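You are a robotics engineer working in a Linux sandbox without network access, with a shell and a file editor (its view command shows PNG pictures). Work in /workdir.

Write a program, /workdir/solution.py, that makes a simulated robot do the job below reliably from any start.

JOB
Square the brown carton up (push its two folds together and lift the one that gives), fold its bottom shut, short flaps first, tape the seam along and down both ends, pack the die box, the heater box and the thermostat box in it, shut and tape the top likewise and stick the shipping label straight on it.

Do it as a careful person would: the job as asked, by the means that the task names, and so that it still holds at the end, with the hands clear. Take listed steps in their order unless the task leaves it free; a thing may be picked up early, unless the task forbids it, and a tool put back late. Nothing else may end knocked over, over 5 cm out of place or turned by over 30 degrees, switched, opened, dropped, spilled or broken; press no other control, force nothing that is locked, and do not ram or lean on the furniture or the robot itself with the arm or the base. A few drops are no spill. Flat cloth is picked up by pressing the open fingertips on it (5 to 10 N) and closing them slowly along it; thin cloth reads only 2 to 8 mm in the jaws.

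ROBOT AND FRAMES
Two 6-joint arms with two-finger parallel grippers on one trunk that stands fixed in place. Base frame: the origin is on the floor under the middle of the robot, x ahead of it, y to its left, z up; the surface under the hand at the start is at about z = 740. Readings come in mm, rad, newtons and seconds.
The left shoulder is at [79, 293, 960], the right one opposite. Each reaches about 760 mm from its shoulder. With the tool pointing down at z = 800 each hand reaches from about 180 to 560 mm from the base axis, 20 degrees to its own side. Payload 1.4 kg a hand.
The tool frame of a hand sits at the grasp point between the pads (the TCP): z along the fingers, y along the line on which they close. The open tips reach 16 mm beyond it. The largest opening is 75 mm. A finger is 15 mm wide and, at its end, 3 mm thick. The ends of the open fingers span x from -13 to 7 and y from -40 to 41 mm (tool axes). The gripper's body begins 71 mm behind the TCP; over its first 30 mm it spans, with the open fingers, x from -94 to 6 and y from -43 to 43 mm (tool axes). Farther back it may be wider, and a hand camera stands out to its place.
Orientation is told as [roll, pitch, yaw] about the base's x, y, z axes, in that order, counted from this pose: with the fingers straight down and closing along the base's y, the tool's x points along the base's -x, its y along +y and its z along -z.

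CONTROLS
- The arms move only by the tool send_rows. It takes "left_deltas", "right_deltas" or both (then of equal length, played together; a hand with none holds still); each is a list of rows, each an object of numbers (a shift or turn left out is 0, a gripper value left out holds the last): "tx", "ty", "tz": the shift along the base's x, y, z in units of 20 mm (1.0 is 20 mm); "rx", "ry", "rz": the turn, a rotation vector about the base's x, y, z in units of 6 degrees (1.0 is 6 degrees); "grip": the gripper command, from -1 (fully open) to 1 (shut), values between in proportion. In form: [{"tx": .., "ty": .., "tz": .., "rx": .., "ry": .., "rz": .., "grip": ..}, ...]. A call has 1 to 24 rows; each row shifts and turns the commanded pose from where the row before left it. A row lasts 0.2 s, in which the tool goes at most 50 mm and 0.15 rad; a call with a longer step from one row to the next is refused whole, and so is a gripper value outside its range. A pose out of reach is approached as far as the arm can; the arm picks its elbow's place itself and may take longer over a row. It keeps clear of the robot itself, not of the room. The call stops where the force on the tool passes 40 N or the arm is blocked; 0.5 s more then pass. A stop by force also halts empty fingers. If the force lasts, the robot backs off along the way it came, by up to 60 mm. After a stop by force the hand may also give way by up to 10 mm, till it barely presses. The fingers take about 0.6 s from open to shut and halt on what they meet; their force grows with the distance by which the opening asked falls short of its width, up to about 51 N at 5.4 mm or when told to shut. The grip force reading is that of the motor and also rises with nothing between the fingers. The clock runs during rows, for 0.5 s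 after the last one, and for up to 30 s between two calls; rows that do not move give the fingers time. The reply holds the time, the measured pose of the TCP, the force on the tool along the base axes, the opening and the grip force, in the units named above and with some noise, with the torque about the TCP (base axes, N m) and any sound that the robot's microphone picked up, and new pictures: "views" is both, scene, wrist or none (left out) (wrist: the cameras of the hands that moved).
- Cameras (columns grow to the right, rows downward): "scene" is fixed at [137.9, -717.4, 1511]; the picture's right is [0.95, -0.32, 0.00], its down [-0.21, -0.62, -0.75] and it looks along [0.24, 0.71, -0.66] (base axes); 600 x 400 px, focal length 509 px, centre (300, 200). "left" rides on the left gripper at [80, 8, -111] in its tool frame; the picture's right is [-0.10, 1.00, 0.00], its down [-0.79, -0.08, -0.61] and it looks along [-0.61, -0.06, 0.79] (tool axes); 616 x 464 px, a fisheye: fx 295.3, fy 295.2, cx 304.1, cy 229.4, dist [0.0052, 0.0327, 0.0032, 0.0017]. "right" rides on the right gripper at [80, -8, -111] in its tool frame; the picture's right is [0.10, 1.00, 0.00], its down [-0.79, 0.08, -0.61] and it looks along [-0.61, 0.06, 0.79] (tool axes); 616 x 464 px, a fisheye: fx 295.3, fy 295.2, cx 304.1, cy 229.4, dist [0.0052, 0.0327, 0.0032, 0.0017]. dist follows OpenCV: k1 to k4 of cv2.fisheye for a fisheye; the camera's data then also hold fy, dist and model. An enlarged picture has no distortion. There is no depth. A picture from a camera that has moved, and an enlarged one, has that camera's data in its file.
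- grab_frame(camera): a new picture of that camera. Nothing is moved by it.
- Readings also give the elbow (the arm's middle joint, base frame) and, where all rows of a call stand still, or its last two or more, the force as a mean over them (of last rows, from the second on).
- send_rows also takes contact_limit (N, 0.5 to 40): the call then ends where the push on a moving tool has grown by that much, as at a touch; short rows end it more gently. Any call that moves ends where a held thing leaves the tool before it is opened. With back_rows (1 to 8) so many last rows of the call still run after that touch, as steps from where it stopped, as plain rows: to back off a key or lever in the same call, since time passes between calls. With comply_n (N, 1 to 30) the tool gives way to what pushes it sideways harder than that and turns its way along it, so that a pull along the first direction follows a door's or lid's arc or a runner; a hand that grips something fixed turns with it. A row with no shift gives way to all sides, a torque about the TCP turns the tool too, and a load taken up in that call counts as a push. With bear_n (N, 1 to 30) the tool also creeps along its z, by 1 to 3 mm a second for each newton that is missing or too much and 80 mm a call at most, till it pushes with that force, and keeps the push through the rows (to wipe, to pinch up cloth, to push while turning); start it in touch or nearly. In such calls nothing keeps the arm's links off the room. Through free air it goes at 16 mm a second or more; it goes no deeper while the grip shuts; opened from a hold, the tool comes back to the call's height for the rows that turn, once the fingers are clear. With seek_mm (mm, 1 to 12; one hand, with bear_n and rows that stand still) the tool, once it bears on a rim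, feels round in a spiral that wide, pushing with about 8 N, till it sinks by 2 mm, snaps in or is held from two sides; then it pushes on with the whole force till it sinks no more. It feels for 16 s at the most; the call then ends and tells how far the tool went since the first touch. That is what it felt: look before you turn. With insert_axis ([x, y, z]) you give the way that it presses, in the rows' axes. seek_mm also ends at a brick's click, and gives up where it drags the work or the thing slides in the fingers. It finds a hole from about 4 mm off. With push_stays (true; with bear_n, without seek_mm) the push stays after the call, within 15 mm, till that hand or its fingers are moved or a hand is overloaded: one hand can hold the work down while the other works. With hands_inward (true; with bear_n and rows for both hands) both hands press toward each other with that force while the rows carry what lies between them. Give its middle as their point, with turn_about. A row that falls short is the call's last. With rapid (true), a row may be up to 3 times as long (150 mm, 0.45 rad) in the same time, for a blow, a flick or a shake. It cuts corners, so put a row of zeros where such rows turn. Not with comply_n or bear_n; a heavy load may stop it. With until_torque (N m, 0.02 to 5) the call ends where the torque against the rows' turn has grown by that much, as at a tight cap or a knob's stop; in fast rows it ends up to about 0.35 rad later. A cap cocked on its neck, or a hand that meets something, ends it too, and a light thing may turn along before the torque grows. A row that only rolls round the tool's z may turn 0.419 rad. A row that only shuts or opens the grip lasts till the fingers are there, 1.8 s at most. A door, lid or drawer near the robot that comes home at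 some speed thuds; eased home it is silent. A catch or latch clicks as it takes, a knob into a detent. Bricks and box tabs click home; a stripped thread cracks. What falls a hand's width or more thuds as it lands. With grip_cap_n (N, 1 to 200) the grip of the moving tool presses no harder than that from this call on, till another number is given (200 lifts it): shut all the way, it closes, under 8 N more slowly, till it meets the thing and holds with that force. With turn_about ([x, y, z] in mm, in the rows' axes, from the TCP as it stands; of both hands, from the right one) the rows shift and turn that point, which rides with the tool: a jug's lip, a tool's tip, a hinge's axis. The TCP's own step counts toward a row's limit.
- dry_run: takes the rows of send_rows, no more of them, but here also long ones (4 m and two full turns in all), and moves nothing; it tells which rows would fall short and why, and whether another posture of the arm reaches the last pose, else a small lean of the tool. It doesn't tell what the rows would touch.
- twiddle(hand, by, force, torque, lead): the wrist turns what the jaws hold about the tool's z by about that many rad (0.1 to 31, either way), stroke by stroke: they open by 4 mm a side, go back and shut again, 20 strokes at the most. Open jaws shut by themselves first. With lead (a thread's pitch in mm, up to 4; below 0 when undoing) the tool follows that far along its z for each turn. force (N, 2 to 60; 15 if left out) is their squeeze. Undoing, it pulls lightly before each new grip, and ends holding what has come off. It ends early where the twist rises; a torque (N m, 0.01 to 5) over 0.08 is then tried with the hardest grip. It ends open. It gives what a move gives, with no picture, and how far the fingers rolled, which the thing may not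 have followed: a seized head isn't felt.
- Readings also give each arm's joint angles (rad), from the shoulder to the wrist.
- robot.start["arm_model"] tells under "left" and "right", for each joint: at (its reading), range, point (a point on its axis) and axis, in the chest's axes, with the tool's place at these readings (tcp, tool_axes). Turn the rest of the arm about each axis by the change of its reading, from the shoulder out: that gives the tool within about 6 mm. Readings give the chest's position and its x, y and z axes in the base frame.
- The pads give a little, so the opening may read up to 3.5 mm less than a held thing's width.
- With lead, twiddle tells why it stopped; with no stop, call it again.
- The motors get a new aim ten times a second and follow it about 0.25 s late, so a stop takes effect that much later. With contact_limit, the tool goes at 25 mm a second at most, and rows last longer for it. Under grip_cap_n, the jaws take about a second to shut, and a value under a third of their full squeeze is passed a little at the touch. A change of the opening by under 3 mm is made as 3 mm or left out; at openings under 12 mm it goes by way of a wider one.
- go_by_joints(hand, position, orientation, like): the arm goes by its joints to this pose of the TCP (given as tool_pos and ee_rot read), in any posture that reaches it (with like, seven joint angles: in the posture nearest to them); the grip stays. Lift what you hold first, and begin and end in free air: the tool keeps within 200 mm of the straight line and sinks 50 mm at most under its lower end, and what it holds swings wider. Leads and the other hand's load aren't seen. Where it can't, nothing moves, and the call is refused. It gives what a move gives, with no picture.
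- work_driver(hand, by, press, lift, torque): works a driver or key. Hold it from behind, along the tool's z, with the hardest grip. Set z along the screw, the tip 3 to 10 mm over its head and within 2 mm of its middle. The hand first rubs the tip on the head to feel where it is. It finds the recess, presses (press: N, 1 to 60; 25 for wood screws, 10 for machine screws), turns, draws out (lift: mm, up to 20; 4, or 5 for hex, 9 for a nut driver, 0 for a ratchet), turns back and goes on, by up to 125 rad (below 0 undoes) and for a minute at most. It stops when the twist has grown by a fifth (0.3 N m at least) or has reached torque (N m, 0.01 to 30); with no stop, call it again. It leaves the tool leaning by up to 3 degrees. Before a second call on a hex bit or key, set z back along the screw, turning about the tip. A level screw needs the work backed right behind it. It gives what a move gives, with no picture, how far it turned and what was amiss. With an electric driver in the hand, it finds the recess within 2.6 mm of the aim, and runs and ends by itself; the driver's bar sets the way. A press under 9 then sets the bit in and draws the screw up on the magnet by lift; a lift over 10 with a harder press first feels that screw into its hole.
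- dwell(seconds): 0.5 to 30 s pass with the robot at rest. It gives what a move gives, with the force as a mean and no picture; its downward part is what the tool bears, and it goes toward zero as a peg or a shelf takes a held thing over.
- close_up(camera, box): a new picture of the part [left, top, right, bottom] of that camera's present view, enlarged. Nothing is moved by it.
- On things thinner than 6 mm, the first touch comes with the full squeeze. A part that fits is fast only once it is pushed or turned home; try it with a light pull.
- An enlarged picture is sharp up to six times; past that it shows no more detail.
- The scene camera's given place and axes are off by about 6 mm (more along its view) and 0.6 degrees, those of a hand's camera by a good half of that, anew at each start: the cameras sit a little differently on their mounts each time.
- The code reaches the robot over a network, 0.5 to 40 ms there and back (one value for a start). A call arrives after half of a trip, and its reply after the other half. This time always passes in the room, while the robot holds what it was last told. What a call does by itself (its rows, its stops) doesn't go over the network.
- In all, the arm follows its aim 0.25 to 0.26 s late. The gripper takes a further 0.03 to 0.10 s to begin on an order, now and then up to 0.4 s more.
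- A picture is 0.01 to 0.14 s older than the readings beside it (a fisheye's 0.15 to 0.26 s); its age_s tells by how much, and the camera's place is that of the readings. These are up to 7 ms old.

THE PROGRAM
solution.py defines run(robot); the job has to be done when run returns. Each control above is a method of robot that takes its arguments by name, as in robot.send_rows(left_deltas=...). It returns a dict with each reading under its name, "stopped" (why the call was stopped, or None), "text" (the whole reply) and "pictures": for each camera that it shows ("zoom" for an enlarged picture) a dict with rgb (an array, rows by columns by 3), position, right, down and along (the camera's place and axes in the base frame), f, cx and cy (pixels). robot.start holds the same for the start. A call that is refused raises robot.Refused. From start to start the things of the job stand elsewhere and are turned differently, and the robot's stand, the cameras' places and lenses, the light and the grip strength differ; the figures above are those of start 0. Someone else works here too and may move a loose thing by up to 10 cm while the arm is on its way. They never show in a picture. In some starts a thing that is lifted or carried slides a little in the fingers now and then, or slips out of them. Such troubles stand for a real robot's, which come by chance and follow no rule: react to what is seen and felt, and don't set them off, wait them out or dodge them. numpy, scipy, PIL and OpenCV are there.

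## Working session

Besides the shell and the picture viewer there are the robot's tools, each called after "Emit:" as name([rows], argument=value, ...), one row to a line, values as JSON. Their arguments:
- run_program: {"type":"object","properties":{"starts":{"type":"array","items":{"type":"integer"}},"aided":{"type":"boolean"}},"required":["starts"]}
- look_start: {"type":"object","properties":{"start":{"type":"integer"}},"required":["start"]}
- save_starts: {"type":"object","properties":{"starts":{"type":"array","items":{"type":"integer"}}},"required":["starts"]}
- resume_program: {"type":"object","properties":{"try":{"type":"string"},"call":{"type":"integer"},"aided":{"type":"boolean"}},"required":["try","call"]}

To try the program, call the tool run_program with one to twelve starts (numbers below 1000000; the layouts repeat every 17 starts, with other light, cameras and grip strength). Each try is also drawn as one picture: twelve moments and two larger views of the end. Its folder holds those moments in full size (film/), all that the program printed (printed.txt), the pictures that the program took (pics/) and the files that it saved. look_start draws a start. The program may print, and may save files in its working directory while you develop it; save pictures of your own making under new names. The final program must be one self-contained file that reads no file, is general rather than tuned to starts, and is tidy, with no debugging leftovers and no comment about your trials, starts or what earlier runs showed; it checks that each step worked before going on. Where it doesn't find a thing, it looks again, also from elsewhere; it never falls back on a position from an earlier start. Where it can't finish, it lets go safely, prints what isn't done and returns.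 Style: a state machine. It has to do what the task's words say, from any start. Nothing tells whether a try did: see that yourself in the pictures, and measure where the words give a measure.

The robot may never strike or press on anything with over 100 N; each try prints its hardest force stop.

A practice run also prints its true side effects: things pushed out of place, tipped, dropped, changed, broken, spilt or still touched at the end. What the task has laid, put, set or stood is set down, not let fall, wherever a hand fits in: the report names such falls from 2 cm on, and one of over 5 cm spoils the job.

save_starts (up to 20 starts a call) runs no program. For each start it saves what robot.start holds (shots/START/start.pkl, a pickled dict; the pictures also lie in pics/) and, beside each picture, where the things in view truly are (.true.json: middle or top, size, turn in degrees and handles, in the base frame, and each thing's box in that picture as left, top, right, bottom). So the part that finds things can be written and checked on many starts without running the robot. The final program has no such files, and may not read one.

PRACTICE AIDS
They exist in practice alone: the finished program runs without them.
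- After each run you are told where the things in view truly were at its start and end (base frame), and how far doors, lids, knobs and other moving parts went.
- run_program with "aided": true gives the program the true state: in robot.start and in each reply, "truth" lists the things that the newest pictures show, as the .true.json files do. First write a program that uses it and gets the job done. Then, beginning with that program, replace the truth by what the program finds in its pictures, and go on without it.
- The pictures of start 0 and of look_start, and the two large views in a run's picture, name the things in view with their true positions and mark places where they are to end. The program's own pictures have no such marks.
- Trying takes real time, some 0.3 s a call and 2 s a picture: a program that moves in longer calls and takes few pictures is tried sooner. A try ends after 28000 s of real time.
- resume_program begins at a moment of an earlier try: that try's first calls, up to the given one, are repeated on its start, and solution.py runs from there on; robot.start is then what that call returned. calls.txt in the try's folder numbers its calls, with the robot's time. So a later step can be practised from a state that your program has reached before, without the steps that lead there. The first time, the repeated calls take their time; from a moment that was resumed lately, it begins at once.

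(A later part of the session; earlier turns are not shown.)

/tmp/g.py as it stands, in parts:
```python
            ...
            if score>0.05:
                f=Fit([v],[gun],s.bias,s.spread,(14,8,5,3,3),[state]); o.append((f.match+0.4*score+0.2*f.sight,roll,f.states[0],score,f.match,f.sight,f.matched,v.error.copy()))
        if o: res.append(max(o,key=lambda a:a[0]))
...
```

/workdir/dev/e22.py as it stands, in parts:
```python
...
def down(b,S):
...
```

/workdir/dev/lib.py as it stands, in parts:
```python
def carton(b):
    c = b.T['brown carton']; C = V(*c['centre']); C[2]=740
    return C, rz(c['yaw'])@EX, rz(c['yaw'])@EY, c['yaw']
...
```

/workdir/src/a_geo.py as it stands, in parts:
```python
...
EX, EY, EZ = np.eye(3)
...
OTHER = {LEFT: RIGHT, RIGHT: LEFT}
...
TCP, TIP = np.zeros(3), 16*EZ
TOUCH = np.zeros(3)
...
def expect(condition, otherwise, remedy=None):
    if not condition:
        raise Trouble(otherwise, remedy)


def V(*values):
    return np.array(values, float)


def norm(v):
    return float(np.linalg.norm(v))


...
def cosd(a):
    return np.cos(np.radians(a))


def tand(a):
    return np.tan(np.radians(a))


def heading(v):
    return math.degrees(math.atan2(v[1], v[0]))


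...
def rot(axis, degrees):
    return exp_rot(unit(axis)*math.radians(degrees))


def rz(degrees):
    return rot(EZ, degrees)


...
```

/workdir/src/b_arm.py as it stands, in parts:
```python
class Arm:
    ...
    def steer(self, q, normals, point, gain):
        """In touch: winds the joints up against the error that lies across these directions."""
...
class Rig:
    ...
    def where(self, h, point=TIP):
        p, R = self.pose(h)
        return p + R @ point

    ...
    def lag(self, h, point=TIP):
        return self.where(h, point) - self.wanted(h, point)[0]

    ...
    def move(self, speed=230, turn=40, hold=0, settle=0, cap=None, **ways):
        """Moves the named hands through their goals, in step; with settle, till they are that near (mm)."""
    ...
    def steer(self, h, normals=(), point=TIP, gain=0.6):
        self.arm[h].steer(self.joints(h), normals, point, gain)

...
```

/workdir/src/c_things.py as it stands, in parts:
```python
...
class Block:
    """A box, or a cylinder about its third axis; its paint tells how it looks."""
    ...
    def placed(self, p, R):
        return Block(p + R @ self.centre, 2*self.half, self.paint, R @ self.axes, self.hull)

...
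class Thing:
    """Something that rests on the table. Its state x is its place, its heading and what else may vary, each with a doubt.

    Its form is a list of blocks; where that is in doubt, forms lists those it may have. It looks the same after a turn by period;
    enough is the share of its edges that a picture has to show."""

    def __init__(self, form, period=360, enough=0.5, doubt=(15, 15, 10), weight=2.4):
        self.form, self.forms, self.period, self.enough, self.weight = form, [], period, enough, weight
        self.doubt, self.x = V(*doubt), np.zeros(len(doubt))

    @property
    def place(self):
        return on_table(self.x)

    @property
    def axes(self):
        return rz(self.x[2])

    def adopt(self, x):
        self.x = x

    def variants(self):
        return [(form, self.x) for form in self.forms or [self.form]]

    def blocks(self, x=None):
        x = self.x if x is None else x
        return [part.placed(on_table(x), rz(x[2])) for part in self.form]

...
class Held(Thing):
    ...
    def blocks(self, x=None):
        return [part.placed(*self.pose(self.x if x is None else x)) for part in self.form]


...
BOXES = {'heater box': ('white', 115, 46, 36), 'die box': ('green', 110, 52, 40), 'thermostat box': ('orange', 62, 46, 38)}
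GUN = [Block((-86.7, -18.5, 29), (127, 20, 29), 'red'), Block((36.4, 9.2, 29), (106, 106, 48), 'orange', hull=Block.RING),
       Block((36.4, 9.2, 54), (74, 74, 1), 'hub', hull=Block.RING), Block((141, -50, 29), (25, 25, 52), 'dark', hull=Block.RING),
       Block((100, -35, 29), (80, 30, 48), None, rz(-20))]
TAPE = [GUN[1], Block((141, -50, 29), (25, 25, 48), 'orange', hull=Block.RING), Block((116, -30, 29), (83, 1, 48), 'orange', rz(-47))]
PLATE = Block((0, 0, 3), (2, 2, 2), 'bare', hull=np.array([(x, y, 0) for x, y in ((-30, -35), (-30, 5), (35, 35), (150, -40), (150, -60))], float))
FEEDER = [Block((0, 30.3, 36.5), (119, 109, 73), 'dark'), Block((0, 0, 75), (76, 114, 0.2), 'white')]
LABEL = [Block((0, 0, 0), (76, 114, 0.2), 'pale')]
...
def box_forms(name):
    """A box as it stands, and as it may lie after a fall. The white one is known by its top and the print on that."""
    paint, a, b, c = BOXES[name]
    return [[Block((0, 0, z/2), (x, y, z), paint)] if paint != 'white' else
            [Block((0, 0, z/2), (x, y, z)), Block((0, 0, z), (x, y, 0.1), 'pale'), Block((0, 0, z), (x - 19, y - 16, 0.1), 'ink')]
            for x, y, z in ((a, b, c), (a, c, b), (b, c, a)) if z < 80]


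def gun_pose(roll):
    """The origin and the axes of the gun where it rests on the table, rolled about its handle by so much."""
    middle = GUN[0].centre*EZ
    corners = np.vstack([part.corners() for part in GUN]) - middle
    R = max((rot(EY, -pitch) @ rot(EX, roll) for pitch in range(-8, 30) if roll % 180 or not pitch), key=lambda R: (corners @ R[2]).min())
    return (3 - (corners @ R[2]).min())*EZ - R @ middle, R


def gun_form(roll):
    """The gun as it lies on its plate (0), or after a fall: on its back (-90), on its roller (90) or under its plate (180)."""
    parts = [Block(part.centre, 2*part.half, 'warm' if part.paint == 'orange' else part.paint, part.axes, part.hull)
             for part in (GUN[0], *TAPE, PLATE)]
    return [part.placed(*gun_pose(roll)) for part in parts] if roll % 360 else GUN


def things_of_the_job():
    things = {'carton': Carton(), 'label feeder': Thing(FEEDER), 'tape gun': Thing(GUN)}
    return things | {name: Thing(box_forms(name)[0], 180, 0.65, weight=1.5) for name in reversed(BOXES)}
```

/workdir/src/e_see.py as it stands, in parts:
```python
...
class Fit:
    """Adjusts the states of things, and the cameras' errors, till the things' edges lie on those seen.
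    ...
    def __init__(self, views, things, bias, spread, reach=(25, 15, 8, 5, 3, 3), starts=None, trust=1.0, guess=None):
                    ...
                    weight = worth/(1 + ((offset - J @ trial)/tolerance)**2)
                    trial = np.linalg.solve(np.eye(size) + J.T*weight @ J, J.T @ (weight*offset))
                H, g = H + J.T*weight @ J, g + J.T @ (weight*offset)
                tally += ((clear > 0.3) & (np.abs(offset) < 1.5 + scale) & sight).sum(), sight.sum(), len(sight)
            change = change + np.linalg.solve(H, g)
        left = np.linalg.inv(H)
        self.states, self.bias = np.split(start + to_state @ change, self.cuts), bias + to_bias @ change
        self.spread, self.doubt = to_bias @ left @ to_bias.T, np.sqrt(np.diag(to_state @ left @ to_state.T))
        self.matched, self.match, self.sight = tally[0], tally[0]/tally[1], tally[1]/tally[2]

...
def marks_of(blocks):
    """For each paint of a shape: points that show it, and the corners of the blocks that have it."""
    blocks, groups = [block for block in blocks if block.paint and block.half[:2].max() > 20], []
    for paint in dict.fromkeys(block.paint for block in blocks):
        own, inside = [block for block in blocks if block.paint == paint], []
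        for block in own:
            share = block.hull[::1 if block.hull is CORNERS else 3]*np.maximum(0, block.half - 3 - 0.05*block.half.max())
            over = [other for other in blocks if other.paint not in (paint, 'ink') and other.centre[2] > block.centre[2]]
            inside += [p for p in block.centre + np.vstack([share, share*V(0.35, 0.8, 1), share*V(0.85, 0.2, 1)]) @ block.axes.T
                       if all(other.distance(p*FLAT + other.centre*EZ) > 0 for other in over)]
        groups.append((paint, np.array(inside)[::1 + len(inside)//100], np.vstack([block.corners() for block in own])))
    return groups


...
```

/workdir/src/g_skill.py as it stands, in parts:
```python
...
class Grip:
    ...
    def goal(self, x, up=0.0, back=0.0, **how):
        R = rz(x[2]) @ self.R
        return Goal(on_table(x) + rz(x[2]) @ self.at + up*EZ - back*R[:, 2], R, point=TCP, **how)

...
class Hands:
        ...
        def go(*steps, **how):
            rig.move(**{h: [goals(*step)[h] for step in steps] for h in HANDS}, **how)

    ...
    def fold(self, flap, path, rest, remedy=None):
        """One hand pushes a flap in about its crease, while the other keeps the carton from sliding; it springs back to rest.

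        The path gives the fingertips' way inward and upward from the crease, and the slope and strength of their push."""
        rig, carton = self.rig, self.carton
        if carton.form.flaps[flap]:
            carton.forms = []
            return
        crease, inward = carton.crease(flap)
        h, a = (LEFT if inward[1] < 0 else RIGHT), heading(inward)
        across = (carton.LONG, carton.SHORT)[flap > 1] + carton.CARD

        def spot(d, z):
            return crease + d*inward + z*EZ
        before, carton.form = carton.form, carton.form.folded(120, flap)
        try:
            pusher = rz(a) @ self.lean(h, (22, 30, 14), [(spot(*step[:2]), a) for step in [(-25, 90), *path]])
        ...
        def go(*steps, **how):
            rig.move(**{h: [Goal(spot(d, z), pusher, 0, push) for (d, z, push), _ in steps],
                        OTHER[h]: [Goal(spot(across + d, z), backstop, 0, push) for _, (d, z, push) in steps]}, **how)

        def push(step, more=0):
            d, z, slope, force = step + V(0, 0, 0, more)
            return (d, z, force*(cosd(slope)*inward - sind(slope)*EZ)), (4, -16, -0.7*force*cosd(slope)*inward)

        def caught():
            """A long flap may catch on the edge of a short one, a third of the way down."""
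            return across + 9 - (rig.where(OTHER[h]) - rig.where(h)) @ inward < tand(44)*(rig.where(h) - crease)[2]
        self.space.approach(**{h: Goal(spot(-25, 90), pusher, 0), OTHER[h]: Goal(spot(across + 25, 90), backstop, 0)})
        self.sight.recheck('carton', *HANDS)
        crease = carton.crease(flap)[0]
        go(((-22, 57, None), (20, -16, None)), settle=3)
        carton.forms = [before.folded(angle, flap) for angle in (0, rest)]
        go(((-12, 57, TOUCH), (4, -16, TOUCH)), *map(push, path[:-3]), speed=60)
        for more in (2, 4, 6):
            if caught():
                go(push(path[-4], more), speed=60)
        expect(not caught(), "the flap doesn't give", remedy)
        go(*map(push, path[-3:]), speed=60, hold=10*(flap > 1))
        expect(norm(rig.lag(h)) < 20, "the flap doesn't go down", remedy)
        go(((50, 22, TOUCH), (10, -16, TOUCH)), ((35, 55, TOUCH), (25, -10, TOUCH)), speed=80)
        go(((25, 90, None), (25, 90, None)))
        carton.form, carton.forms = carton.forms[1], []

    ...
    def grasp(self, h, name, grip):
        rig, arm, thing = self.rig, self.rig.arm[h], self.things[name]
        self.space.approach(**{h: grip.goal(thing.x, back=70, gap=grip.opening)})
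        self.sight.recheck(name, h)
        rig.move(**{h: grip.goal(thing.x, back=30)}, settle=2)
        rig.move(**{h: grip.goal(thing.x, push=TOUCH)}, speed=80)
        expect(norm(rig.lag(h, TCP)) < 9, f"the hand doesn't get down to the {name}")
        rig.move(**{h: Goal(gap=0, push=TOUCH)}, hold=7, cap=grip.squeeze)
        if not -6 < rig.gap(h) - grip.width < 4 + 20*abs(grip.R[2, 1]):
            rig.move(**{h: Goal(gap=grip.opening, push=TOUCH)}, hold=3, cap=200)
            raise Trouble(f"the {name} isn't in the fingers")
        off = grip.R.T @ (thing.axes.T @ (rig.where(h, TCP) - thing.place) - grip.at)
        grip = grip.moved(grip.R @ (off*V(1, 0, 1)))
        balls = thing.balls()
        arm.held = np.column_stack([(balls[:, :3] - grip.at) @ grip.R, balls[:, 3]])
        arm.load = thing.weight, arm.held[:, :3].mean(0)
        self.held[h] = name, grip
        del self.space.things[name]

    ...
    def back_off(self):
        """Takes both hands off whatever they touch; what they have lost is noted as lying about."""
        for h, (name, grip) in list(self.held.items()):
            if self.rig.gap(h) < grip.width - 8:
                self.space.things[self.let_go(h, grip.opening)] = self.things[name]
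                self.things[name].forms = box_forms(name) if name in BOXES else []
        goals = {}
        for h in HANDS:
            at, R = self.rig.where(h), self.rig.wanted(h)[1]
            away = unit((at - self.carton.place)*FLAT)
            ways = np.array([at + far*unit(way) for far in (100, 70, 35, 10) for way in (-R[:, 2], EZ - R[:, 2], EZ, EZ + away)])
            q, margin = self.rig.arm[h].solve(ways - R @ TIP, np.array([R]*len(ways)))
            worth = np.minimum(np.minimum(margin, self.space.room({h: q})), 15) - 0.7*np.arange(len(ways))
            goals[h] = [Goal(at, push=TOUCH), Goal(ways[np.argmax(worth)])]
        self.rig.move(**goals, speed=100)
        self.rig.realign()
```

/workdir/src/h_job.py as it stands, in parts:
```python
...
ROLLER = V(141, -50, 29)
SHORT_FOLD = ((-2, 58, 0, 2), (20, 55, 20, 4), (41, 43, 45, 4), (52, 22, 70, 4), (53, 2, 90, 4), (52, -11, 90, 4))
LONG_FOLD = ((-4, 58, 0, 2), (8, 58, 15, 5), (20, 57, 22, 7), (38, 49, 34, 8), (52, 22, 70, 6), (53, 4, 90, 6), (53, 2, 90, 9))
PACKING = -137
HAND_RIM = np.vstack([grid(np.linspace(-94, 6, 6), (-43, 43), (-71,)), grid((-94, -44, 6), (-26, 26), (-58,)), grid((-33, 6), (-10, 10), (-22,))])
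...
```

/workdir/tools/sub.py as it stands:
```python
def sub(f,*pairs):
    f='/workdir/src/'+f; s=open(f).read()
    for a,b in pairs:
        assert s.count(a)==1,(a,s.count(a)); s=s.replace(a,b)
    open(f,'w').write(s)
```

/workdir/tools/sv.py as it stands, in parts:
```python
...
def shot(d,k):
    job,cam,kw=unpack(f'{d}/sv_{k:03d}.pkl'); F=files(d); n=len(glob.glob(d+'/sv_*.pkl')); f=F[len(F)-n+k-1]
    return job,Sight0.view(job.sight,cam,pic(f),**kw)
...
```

View /tmp/m.png

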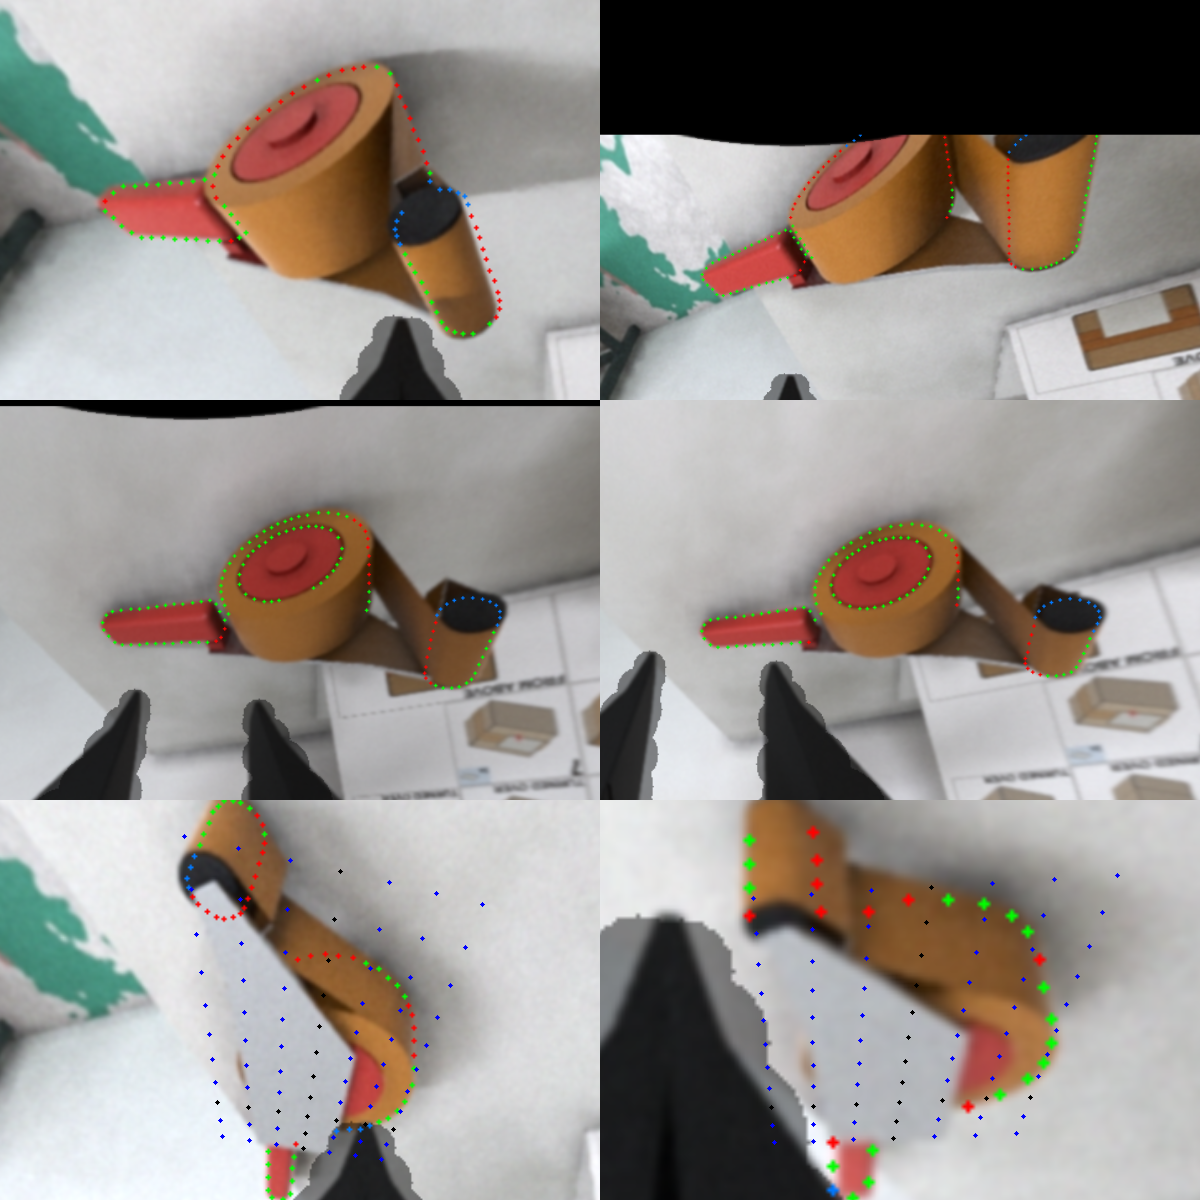

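```bash
cd /workdir; python3 - <<'E'
exec(open('tools/sub.py').read())
sub('c_things.py',
("""PLATE = Block((0, 0, 3), (2, 2, 2), 'bare', hull=np.array([(x, y, 0) for x, y in ((-30, -35), (-30, 5), (35, 35), (150, -40), (150, -60))], float))
""",
"""PLATE = np.array([(-40, -22, 0), (-40, 12, 0), (45, 20, 0), (143, -42, 0), (138, -56, 0), (20, -42, 0)], float)
FALLEN_GUN = [GUN[0], Block(GUN[1].centre, 2*GUN[1].half, 'warm', hull=Block.RING), Block(GUN[3].centre, (25, 25, 48), 'warm', hull=Block.RING),
              Block((105, -12, 29), (100, 1, 48), 'warm', rz(-63)), Block((137, -28, 29), (38, 1, 48), 'warm', rz(-48)),
              Block((50, -18, 2), (180, 70, 2), 'bare', hull=(PLATE - (50, -18, 0))/(90, 35, 1))]
"""),
("""    parts = [Block(part.centre, 2*part.half, 'warm' if part.paint == 'orange' else part.paint, part.axes, part.hull)
             for part in (GUN[0], *TAPE, PLATE)]
    return [part.placed(*gun_pose(roll)) for part in parts] if roll % 360 else GUN""",
"""    return [part.placed(*gun_pose(roll)) for part in FALLEN_GUN] if roll % 360 else GUN"""),
("(3 - (corners @ R[2]).min())*EZ","(2*cosd(roll)**2 - (corners @ R[2]).min())*EZ"))
sub('e_see.py',
("for paint in dict.fromkeys(block.paint for block in blocks):","for paint in dict.fromkeys(block.paint for block in blocks if block.paint != 'bare'):"))
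E
sed -i 's/o.append((f.match+0.4\*score+0.2\*f.sight,/f.sight>0.4 and o.append((f.match+0.4*score+0.2*f.sight,/' /tmp/g.py
python3 /tmp/g.py 083_start12:57,92 098_start21:73,75,82,83 098_start25:98,100,107; python3 -c "
exec(open('/workdir/tools/sv.py').read())
for r in (0,-38,-90,-108,180,90,38): print(r,gun_pose(r)[0],np.degrees(np.arcsin(gun_pose(r)[1][2,0])))"
```

```text
083_start12 57 2.4s 180 [ 551. -536.  152.] sc0.67 m0.56 s0.86 n35 | -90 [ 543. -497.  164.] sc0.17 m0.32 s0.80 n18
083_start12 92 2.0s 180 [ 554. -538.  152.] sc0.51 m0.68 s0.94 n21 | -90 [ 482. -477.  167.] sc0.29 m0.37 s1.00 n20
098_start21 73 1.7s -90 [ 452. -527.   96.] sc0.57 m0.60 s0.87 n58 | 90 [ 471. -508.   88.] sc0.35 m0.23 s0.99 n25
098_start21 75 1.6s 180 [ 454. -382.   87.] sc0.50 m0.28 s0.86 n12 | 90 [ 449. -429.   69.] sc0.41 m0.31 s0.71 n12
098_start21 82 1.6s -90 [ 446. -517.  100.] sc0.32 m0.33 s0.70 n19 | 90 [ 437. -506.  130.] sc0.37 m0.24 s0.91 n15
098_start21 83 1.7s -90 [ 458. -512.   97.] sc0.61 m0.63 s0.69 n67 | 90 [ 459. -517.   99.] sc0.44 m0.30 s0.49 n30
098_start25 98 1.7s -90 [ 580. -467.  101.] sc0.68 m0.70 s0.91 n75 | 180 [ 596. -469.  100.] sc0.69 m0.26 s1.00 n30
098_start25 100 1.6s -90 [ 590. -469.   98.] sc0.59 m0.64 s0.90 n18 | 90 [ 593. -484.   99.] sc0.46 m0.38 s0.92 n13
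098_start25 107 1.6s -90 [ 576. -468.   98.] sc0.41 m0.47 s0.59 n24 | 90 [ 599. -441.  154.] sc0.23 m0.39 s0.77 n16
0 [ 0.  0. -1.] 0.0
-38 [  6.3 -17.9  27.2] 16.0
-90 [  0.  -29.   48.4] 22.0
-108 [ -3.2 -27.6  61.2] 20.999999999999996
180 [ 0.  0. 57.] 0.0
90 [ 0.  29.  46.6] 7.0
38 [ 2.4 17.9 23. ] 6.000000000000001
```

View /tmp/m.png

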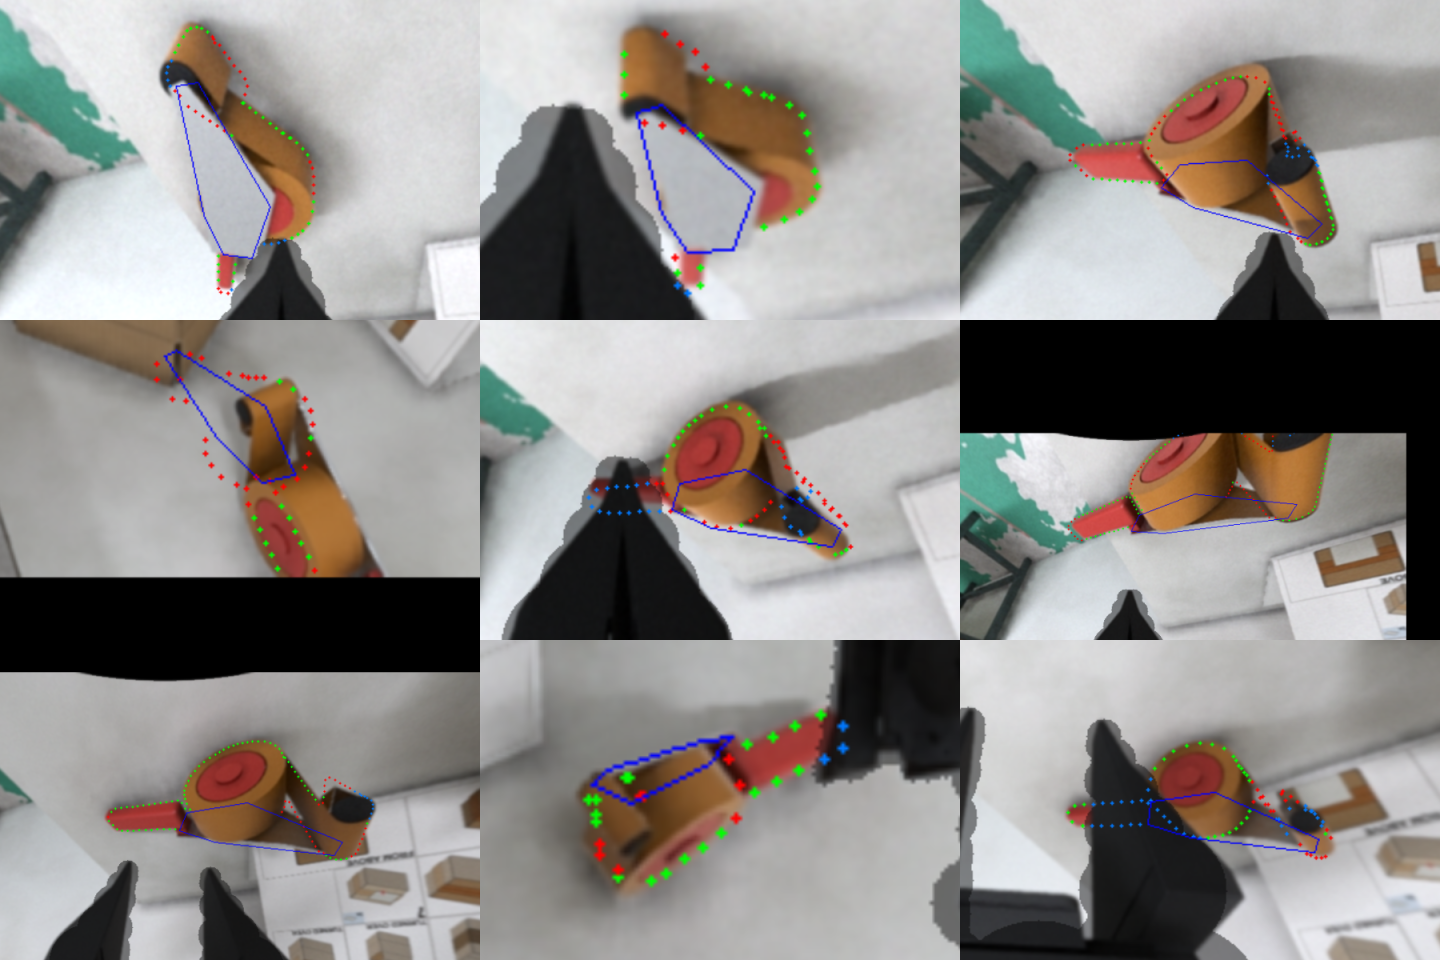

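```bash
cd /workdir; cat > /tmp/t.py <<'E'
exec(open('/workdir/tools/sv.py').read())
C=[]
for r,ks,roll,x in (('098_start21',(73,83,82),-90,(453,-518,98)),('098_start25',(98,108,100,107),-90,(583,-468,99)),('083_start12',(57,92),180,(551,-536,152))):
    for k in ks: job,v=shot('runs/'+r,k); C.append((job.sight,v,roll,V(*x)))
def strip(a,b,w): d=V(*b,0)-V(*a,0); return Block((*(V(*a)+V(*b))/2,29),(norm(d),1,w),'warm',rz(heading(d)))
def score(p,show=0):
    parts=[GUN[0],Block((p[13],p[14],29),(p[15],p[15],48),'warm',hull=Block.RING),Block((p[0],p[1],29),(p[2],p[2],p[12]),'warm',hull=Block.RING),strip(p[3:5],p[5:7],48),strip(p[7:9],p[9:11],48),FALLEN_GUN[-1]]
    o=[]
    for s,v,roll,x in C:
        q,R=gun_pose(roll)
        if roll<0: T=rot(EY,22-p[11]); c=q+R@GUN[1].centre; q,R=c+T@(q-c),T@R
        else: T=rot(EY,-p[16]); c=q+R@GUN[1].centre; q,R=c+T@(q-c),T@R
        t=Thing([b.placed(q,R) for b in parts]); t.x=x; f=Fit([v],[t],s.bias,s.spread,(10,5,3,3)); o.append(f.match)
    if show: print(np.round(o,2).tolist())
    return np.mean(o)
p=V(141,-50,25, 82,33,128,-57, 150,-42,124,-14, 22,48, 36.4,9.2,106,0); best=score(p,1)
for step in (6,3,3,1.5):
    for j in range(len(p)):
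        for sg in (1,-1):
            while True:
                q=p.copy(); q[j]+=sg*step*(0.3 if j in (11,16,13,14,15) else 1); sc=score(q)
                if sc>best+0.003: p,best=q,sc
                else: break
    print(best,p,flush=True)
score(p,1)
E
time python3 /tmp/t.py
```

```text
[0.57, 0.63, 0.37, 0.69, 0.71, 0.64, 0.49, 0.54, 0.68]
0.6279112299783838 [141.  -50.   25.   82.   39.  128.  -57.  144.  -48.  118.  -14.   22.   48.   36.4   7.4 106.    0. ]
0.6629109787002244 [138.  -50.   25.   79.   42.  128.  -57.  147.  -48.  121.  -14.   22.   48.   36.4   7.4 106.    0. ]
0.6629109787002244 [138.  -50.   25.   79.   42.  128.  -57.  147.  -48.  121.  -14.   22.   48.   36.4   7.4 106.    0. ]
0.6629109787002244 [138.  -50.   25.   79.   42.  128.  -57.  147.  -48.  121.  -14.   22.   48.   36.4   7.4 106.    0. ]
[0.72, 0.68, 0.45, 0.74, 0.72, 0.61, 0.7, 0.62, 0.73]
real	0m35.673s
user	0m35.593s
sys	0m0.288s
```

```bash
cd /workdir; grep -n "^TIP\|^TCP\|TIP,\|^DOWN\|^TOUCH\|TOUCH" src/a_geo.py src/b_arm.py | head; python3 - <<'E'
exec(open('tools/sub.py').read())
sub('c_things.py',
("""Block(GUN[3].centre, (25, 25, 48), 'warm', hull=Block.RING),
              Block((105, -12, 29), (100, 1, 48), 'warm', rz(-63)), Block((137, -28, 29), (38, 1, 48), 'warm', rz(-48)),""",
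"""Block((138, -50, 29), (25, 25, 48), 'warm', hull=Block.RING),
              Block((103.5, -7.5, 29), (110, 1, 48), 'warm', rz(-64)), Block((134, -31, 29), (43, 1, 48), 'warm', rz(-53)),"""),
("""    def adopt(self, x):
        self.x = x

""",'''    @property
    def likeness(self):
        """The share of its edges that can be expected to fit; a shape with bare parts is only roughly known."""
        return 0.8 if any(block.paint == 'bare' for block in self.blocks()) else 1.0

    def adopt(self, x):
        self.x = x

'''),
("""def things_of_the_job():""",
'''def fallen_forms(name):
    return box_forms(name) if name in BOXES else [gun_form(roll) for roll in (0, -90, 90, 180)]


def things_of_the_job():'''))
sub('e_see.py',
("self.matched, self.match, self.sight = tally[0], tally[0]/tally[1], tally[1]/tally[2]",
 "self.matched, self.match, self.sight = tally[0], tally[0]/tally[1]/min(thing.likeness for thing in things), tally[1]/tally[2]"))
sub('g_skill.py',
("self.things[name].forms = box_forms(name) if name in BOXES else []","self.things[name].forms = fallen_forms(name)"),
("""        rig.move(**{h: grip.goal(thing.x, push=TOUCH)}, speed=80)
        expect(""","""        rig.move(**{h: grip.goal(thing.x, push=TOUCH)}, speed=80)
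        if norm(rig.lag(h, TCP)) > 7:
            rig.steer(h, [], TCP)
            rig.move(**{h: grip.goal(thing.x, push=TOUCH)})
        expect("""),
("""        if carton.form.flaps[flap]:
            carton.forms = []
            return
        crease, inward""","""        crease, inward"""),
('''        def caught():
            """A long flap may catch on the edge of a short one, a third of the way down."""
            return across + 9 - (rig.where(OTHER[h]) - rig.where(h)) @ inward < tand(44)*(rig.where(h) - crease)[2]
''','''        def behind(step):
            """How far the fingertips are short of their way inward, measured from the other hand."""
            return step[0] + (rig.where(OTHER[h]) - rig.where(h)) @ inward - across - 6
'''),
("""        go(((-12, 57, TOUCH), (4, -16, TOUCH)), *map(push, path[:-3]), speed=60)
        for more in (2, 4, 6):
            if caught():
                go(push(path[-4], more), speed=60)
        expect(not caught(), "the flap doesn't give", remedy)
        go(*map(push, path[-3:]), speed=60, hold=10*(flap > 1))
        expect(norm(rig.lag(h)) < 20, "the flap doesn't go down", remedy)
""","""        go(((-12, 57, TOUCH), (4, -16, TOUCH)), *map(push, path[:3]), speed=60)
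        more = 0
        for done, step in zip(path[2:-3], path[3:-2]):
            more += 0.1*np.clip(behind(done), -15, 15)
            go(push(step, more), speed=60)
        expect(behind(path[-3]) < 27, "the flap doesn't give", remedy)
        go(*map(push, path[-2:]), speed=60, hold=10*(flap > 1))
        expect(norm(rig.lag(h)) < 20 and abs(behind(path[-1])) < 17, "the flap doesn't go down", remedy)
"""),
("""        The path gives the fingertips' way inward and upward from the crease, and the slope and strength of their push.\"\"\"""",
"""        The path gives the fingertips' way inward and upward from the crease, and the slope and strength of their push.
        Too weak a push would slide down the flap and too strong a one over its edge, so it is suited to the flap on the way.\"\"\""""))
sub('h_job.py',
("""SHORT_FOLD = ((-2, 58, 0, 2), (20, 55, 20, 4), (41, 43, 45, 4), (52, 22, 70, 4), (53, 2, 90, 4), (52, -11, 90, 4))
LONG_FOLD = ((-4, 58, 0, 2), (8, 58, 15, 5), (20, 57, 22, 7), (38, 49, 34, 8), (52, 22, 70, 6), (53, 4, 90, 6), (53, 2, 90, 9))""",
"""SHORT_FOLD = ((-2, 58, 0, 2), (20, 55, 20, 4), (41, 43, 45, 4), (52, 22, 70, 4), (53, 2, 90, 4), (52, -11, 90, 4))
LONG_FOLD = ((-4, 58, 0, 2), (8, 58, 15, 5), (20, 55, 25, 7), (32, 48, 35, 7), (41, 41, 45, 7), (47, 31, 53, 7), (52, 19, 64, 7),
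             (53, 4, 90, 6), (53, 2, 90, 9))"""))
E
grep -n "def frame" -A8 src/a_geo.py; grep -n "class Goal" -A14 src/b_arm.py; grep -n "def windup" -A8 src/b_arm.py
```

```text
src/a_geo.py:11:DOWN = np.diag([-1.0, 1.0, -1.0])
src/a_geo.py:15:TCP, TIP = np.zeros(3), 16*EZ
src/a_geo.py:16:TOUCH = np.zeros(3)
src/b_arm.py:147:    def __init__(self, at=None, R=None, gap=None, push=None, point=TIP, q=None):
src/b_arm.py:264:    def steer(self, h, normals=(), point=TIP, gain=0.6):
93:def frame(z, y=None, x=None):
94-    """Tool axes from the fingers' direction and a wish for the y or the x axis."""
95-    z = unit(z)
96-    x = unit(cross(y, z) if y is not None else x - z*(x @ z))
97-    return np.column_stack([x, cross(z, x), z])
98-
99-
100-def on_table(p):
101-    return V(p[0], p[1], TABLE)
144:class Goal:
145-    """Where a point of the tool is to go, with the tool's axes and the opening; any push means that it touches."""
146-
147-    def __init__(self, at=None, R=None, gap=None, push=None, point=TIP, q=None):
148-        self.at, self.R, self.gap, self.point, self.q = at, R, gap, point, q
149-        self.touch = push is not None
150-        self.push = push if self.touch else np.zeros(3)
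151-
152-
153-class Rig:
154-    """Both arms: turns goals into rows and keeps the readings."""
155-
156-    def __init__(self, robot):
157-        self.robot, self.now, self.heard = robot, robot.start, ''
158-        self.arm, self.nominal = ({h: Arm(h, robot.start) for h in HANDS} for _ in range(2))
79:    def windup(self, q, force, point):
80-        """How far the joints must be wound up to bear the load and exert this force at a point of the tool.
81-
82-        It is kept short of the lag at which the robot takes the arm to be blocked."""
83-        torque = self.levers(q, point) @ force
84-        if self.load is not None:
85-            torque = torque + self.load[0]*self.levers(q, self.load[1])[:, 2]
86-        wound = torque/1000/self.STIFFNESS + self.trim
87-        return wound/max(1, norm(wound @ self.levers(q, TCP))/(6.8*norm(force) if norm(force) > 7 else 48/self.restraint))
```

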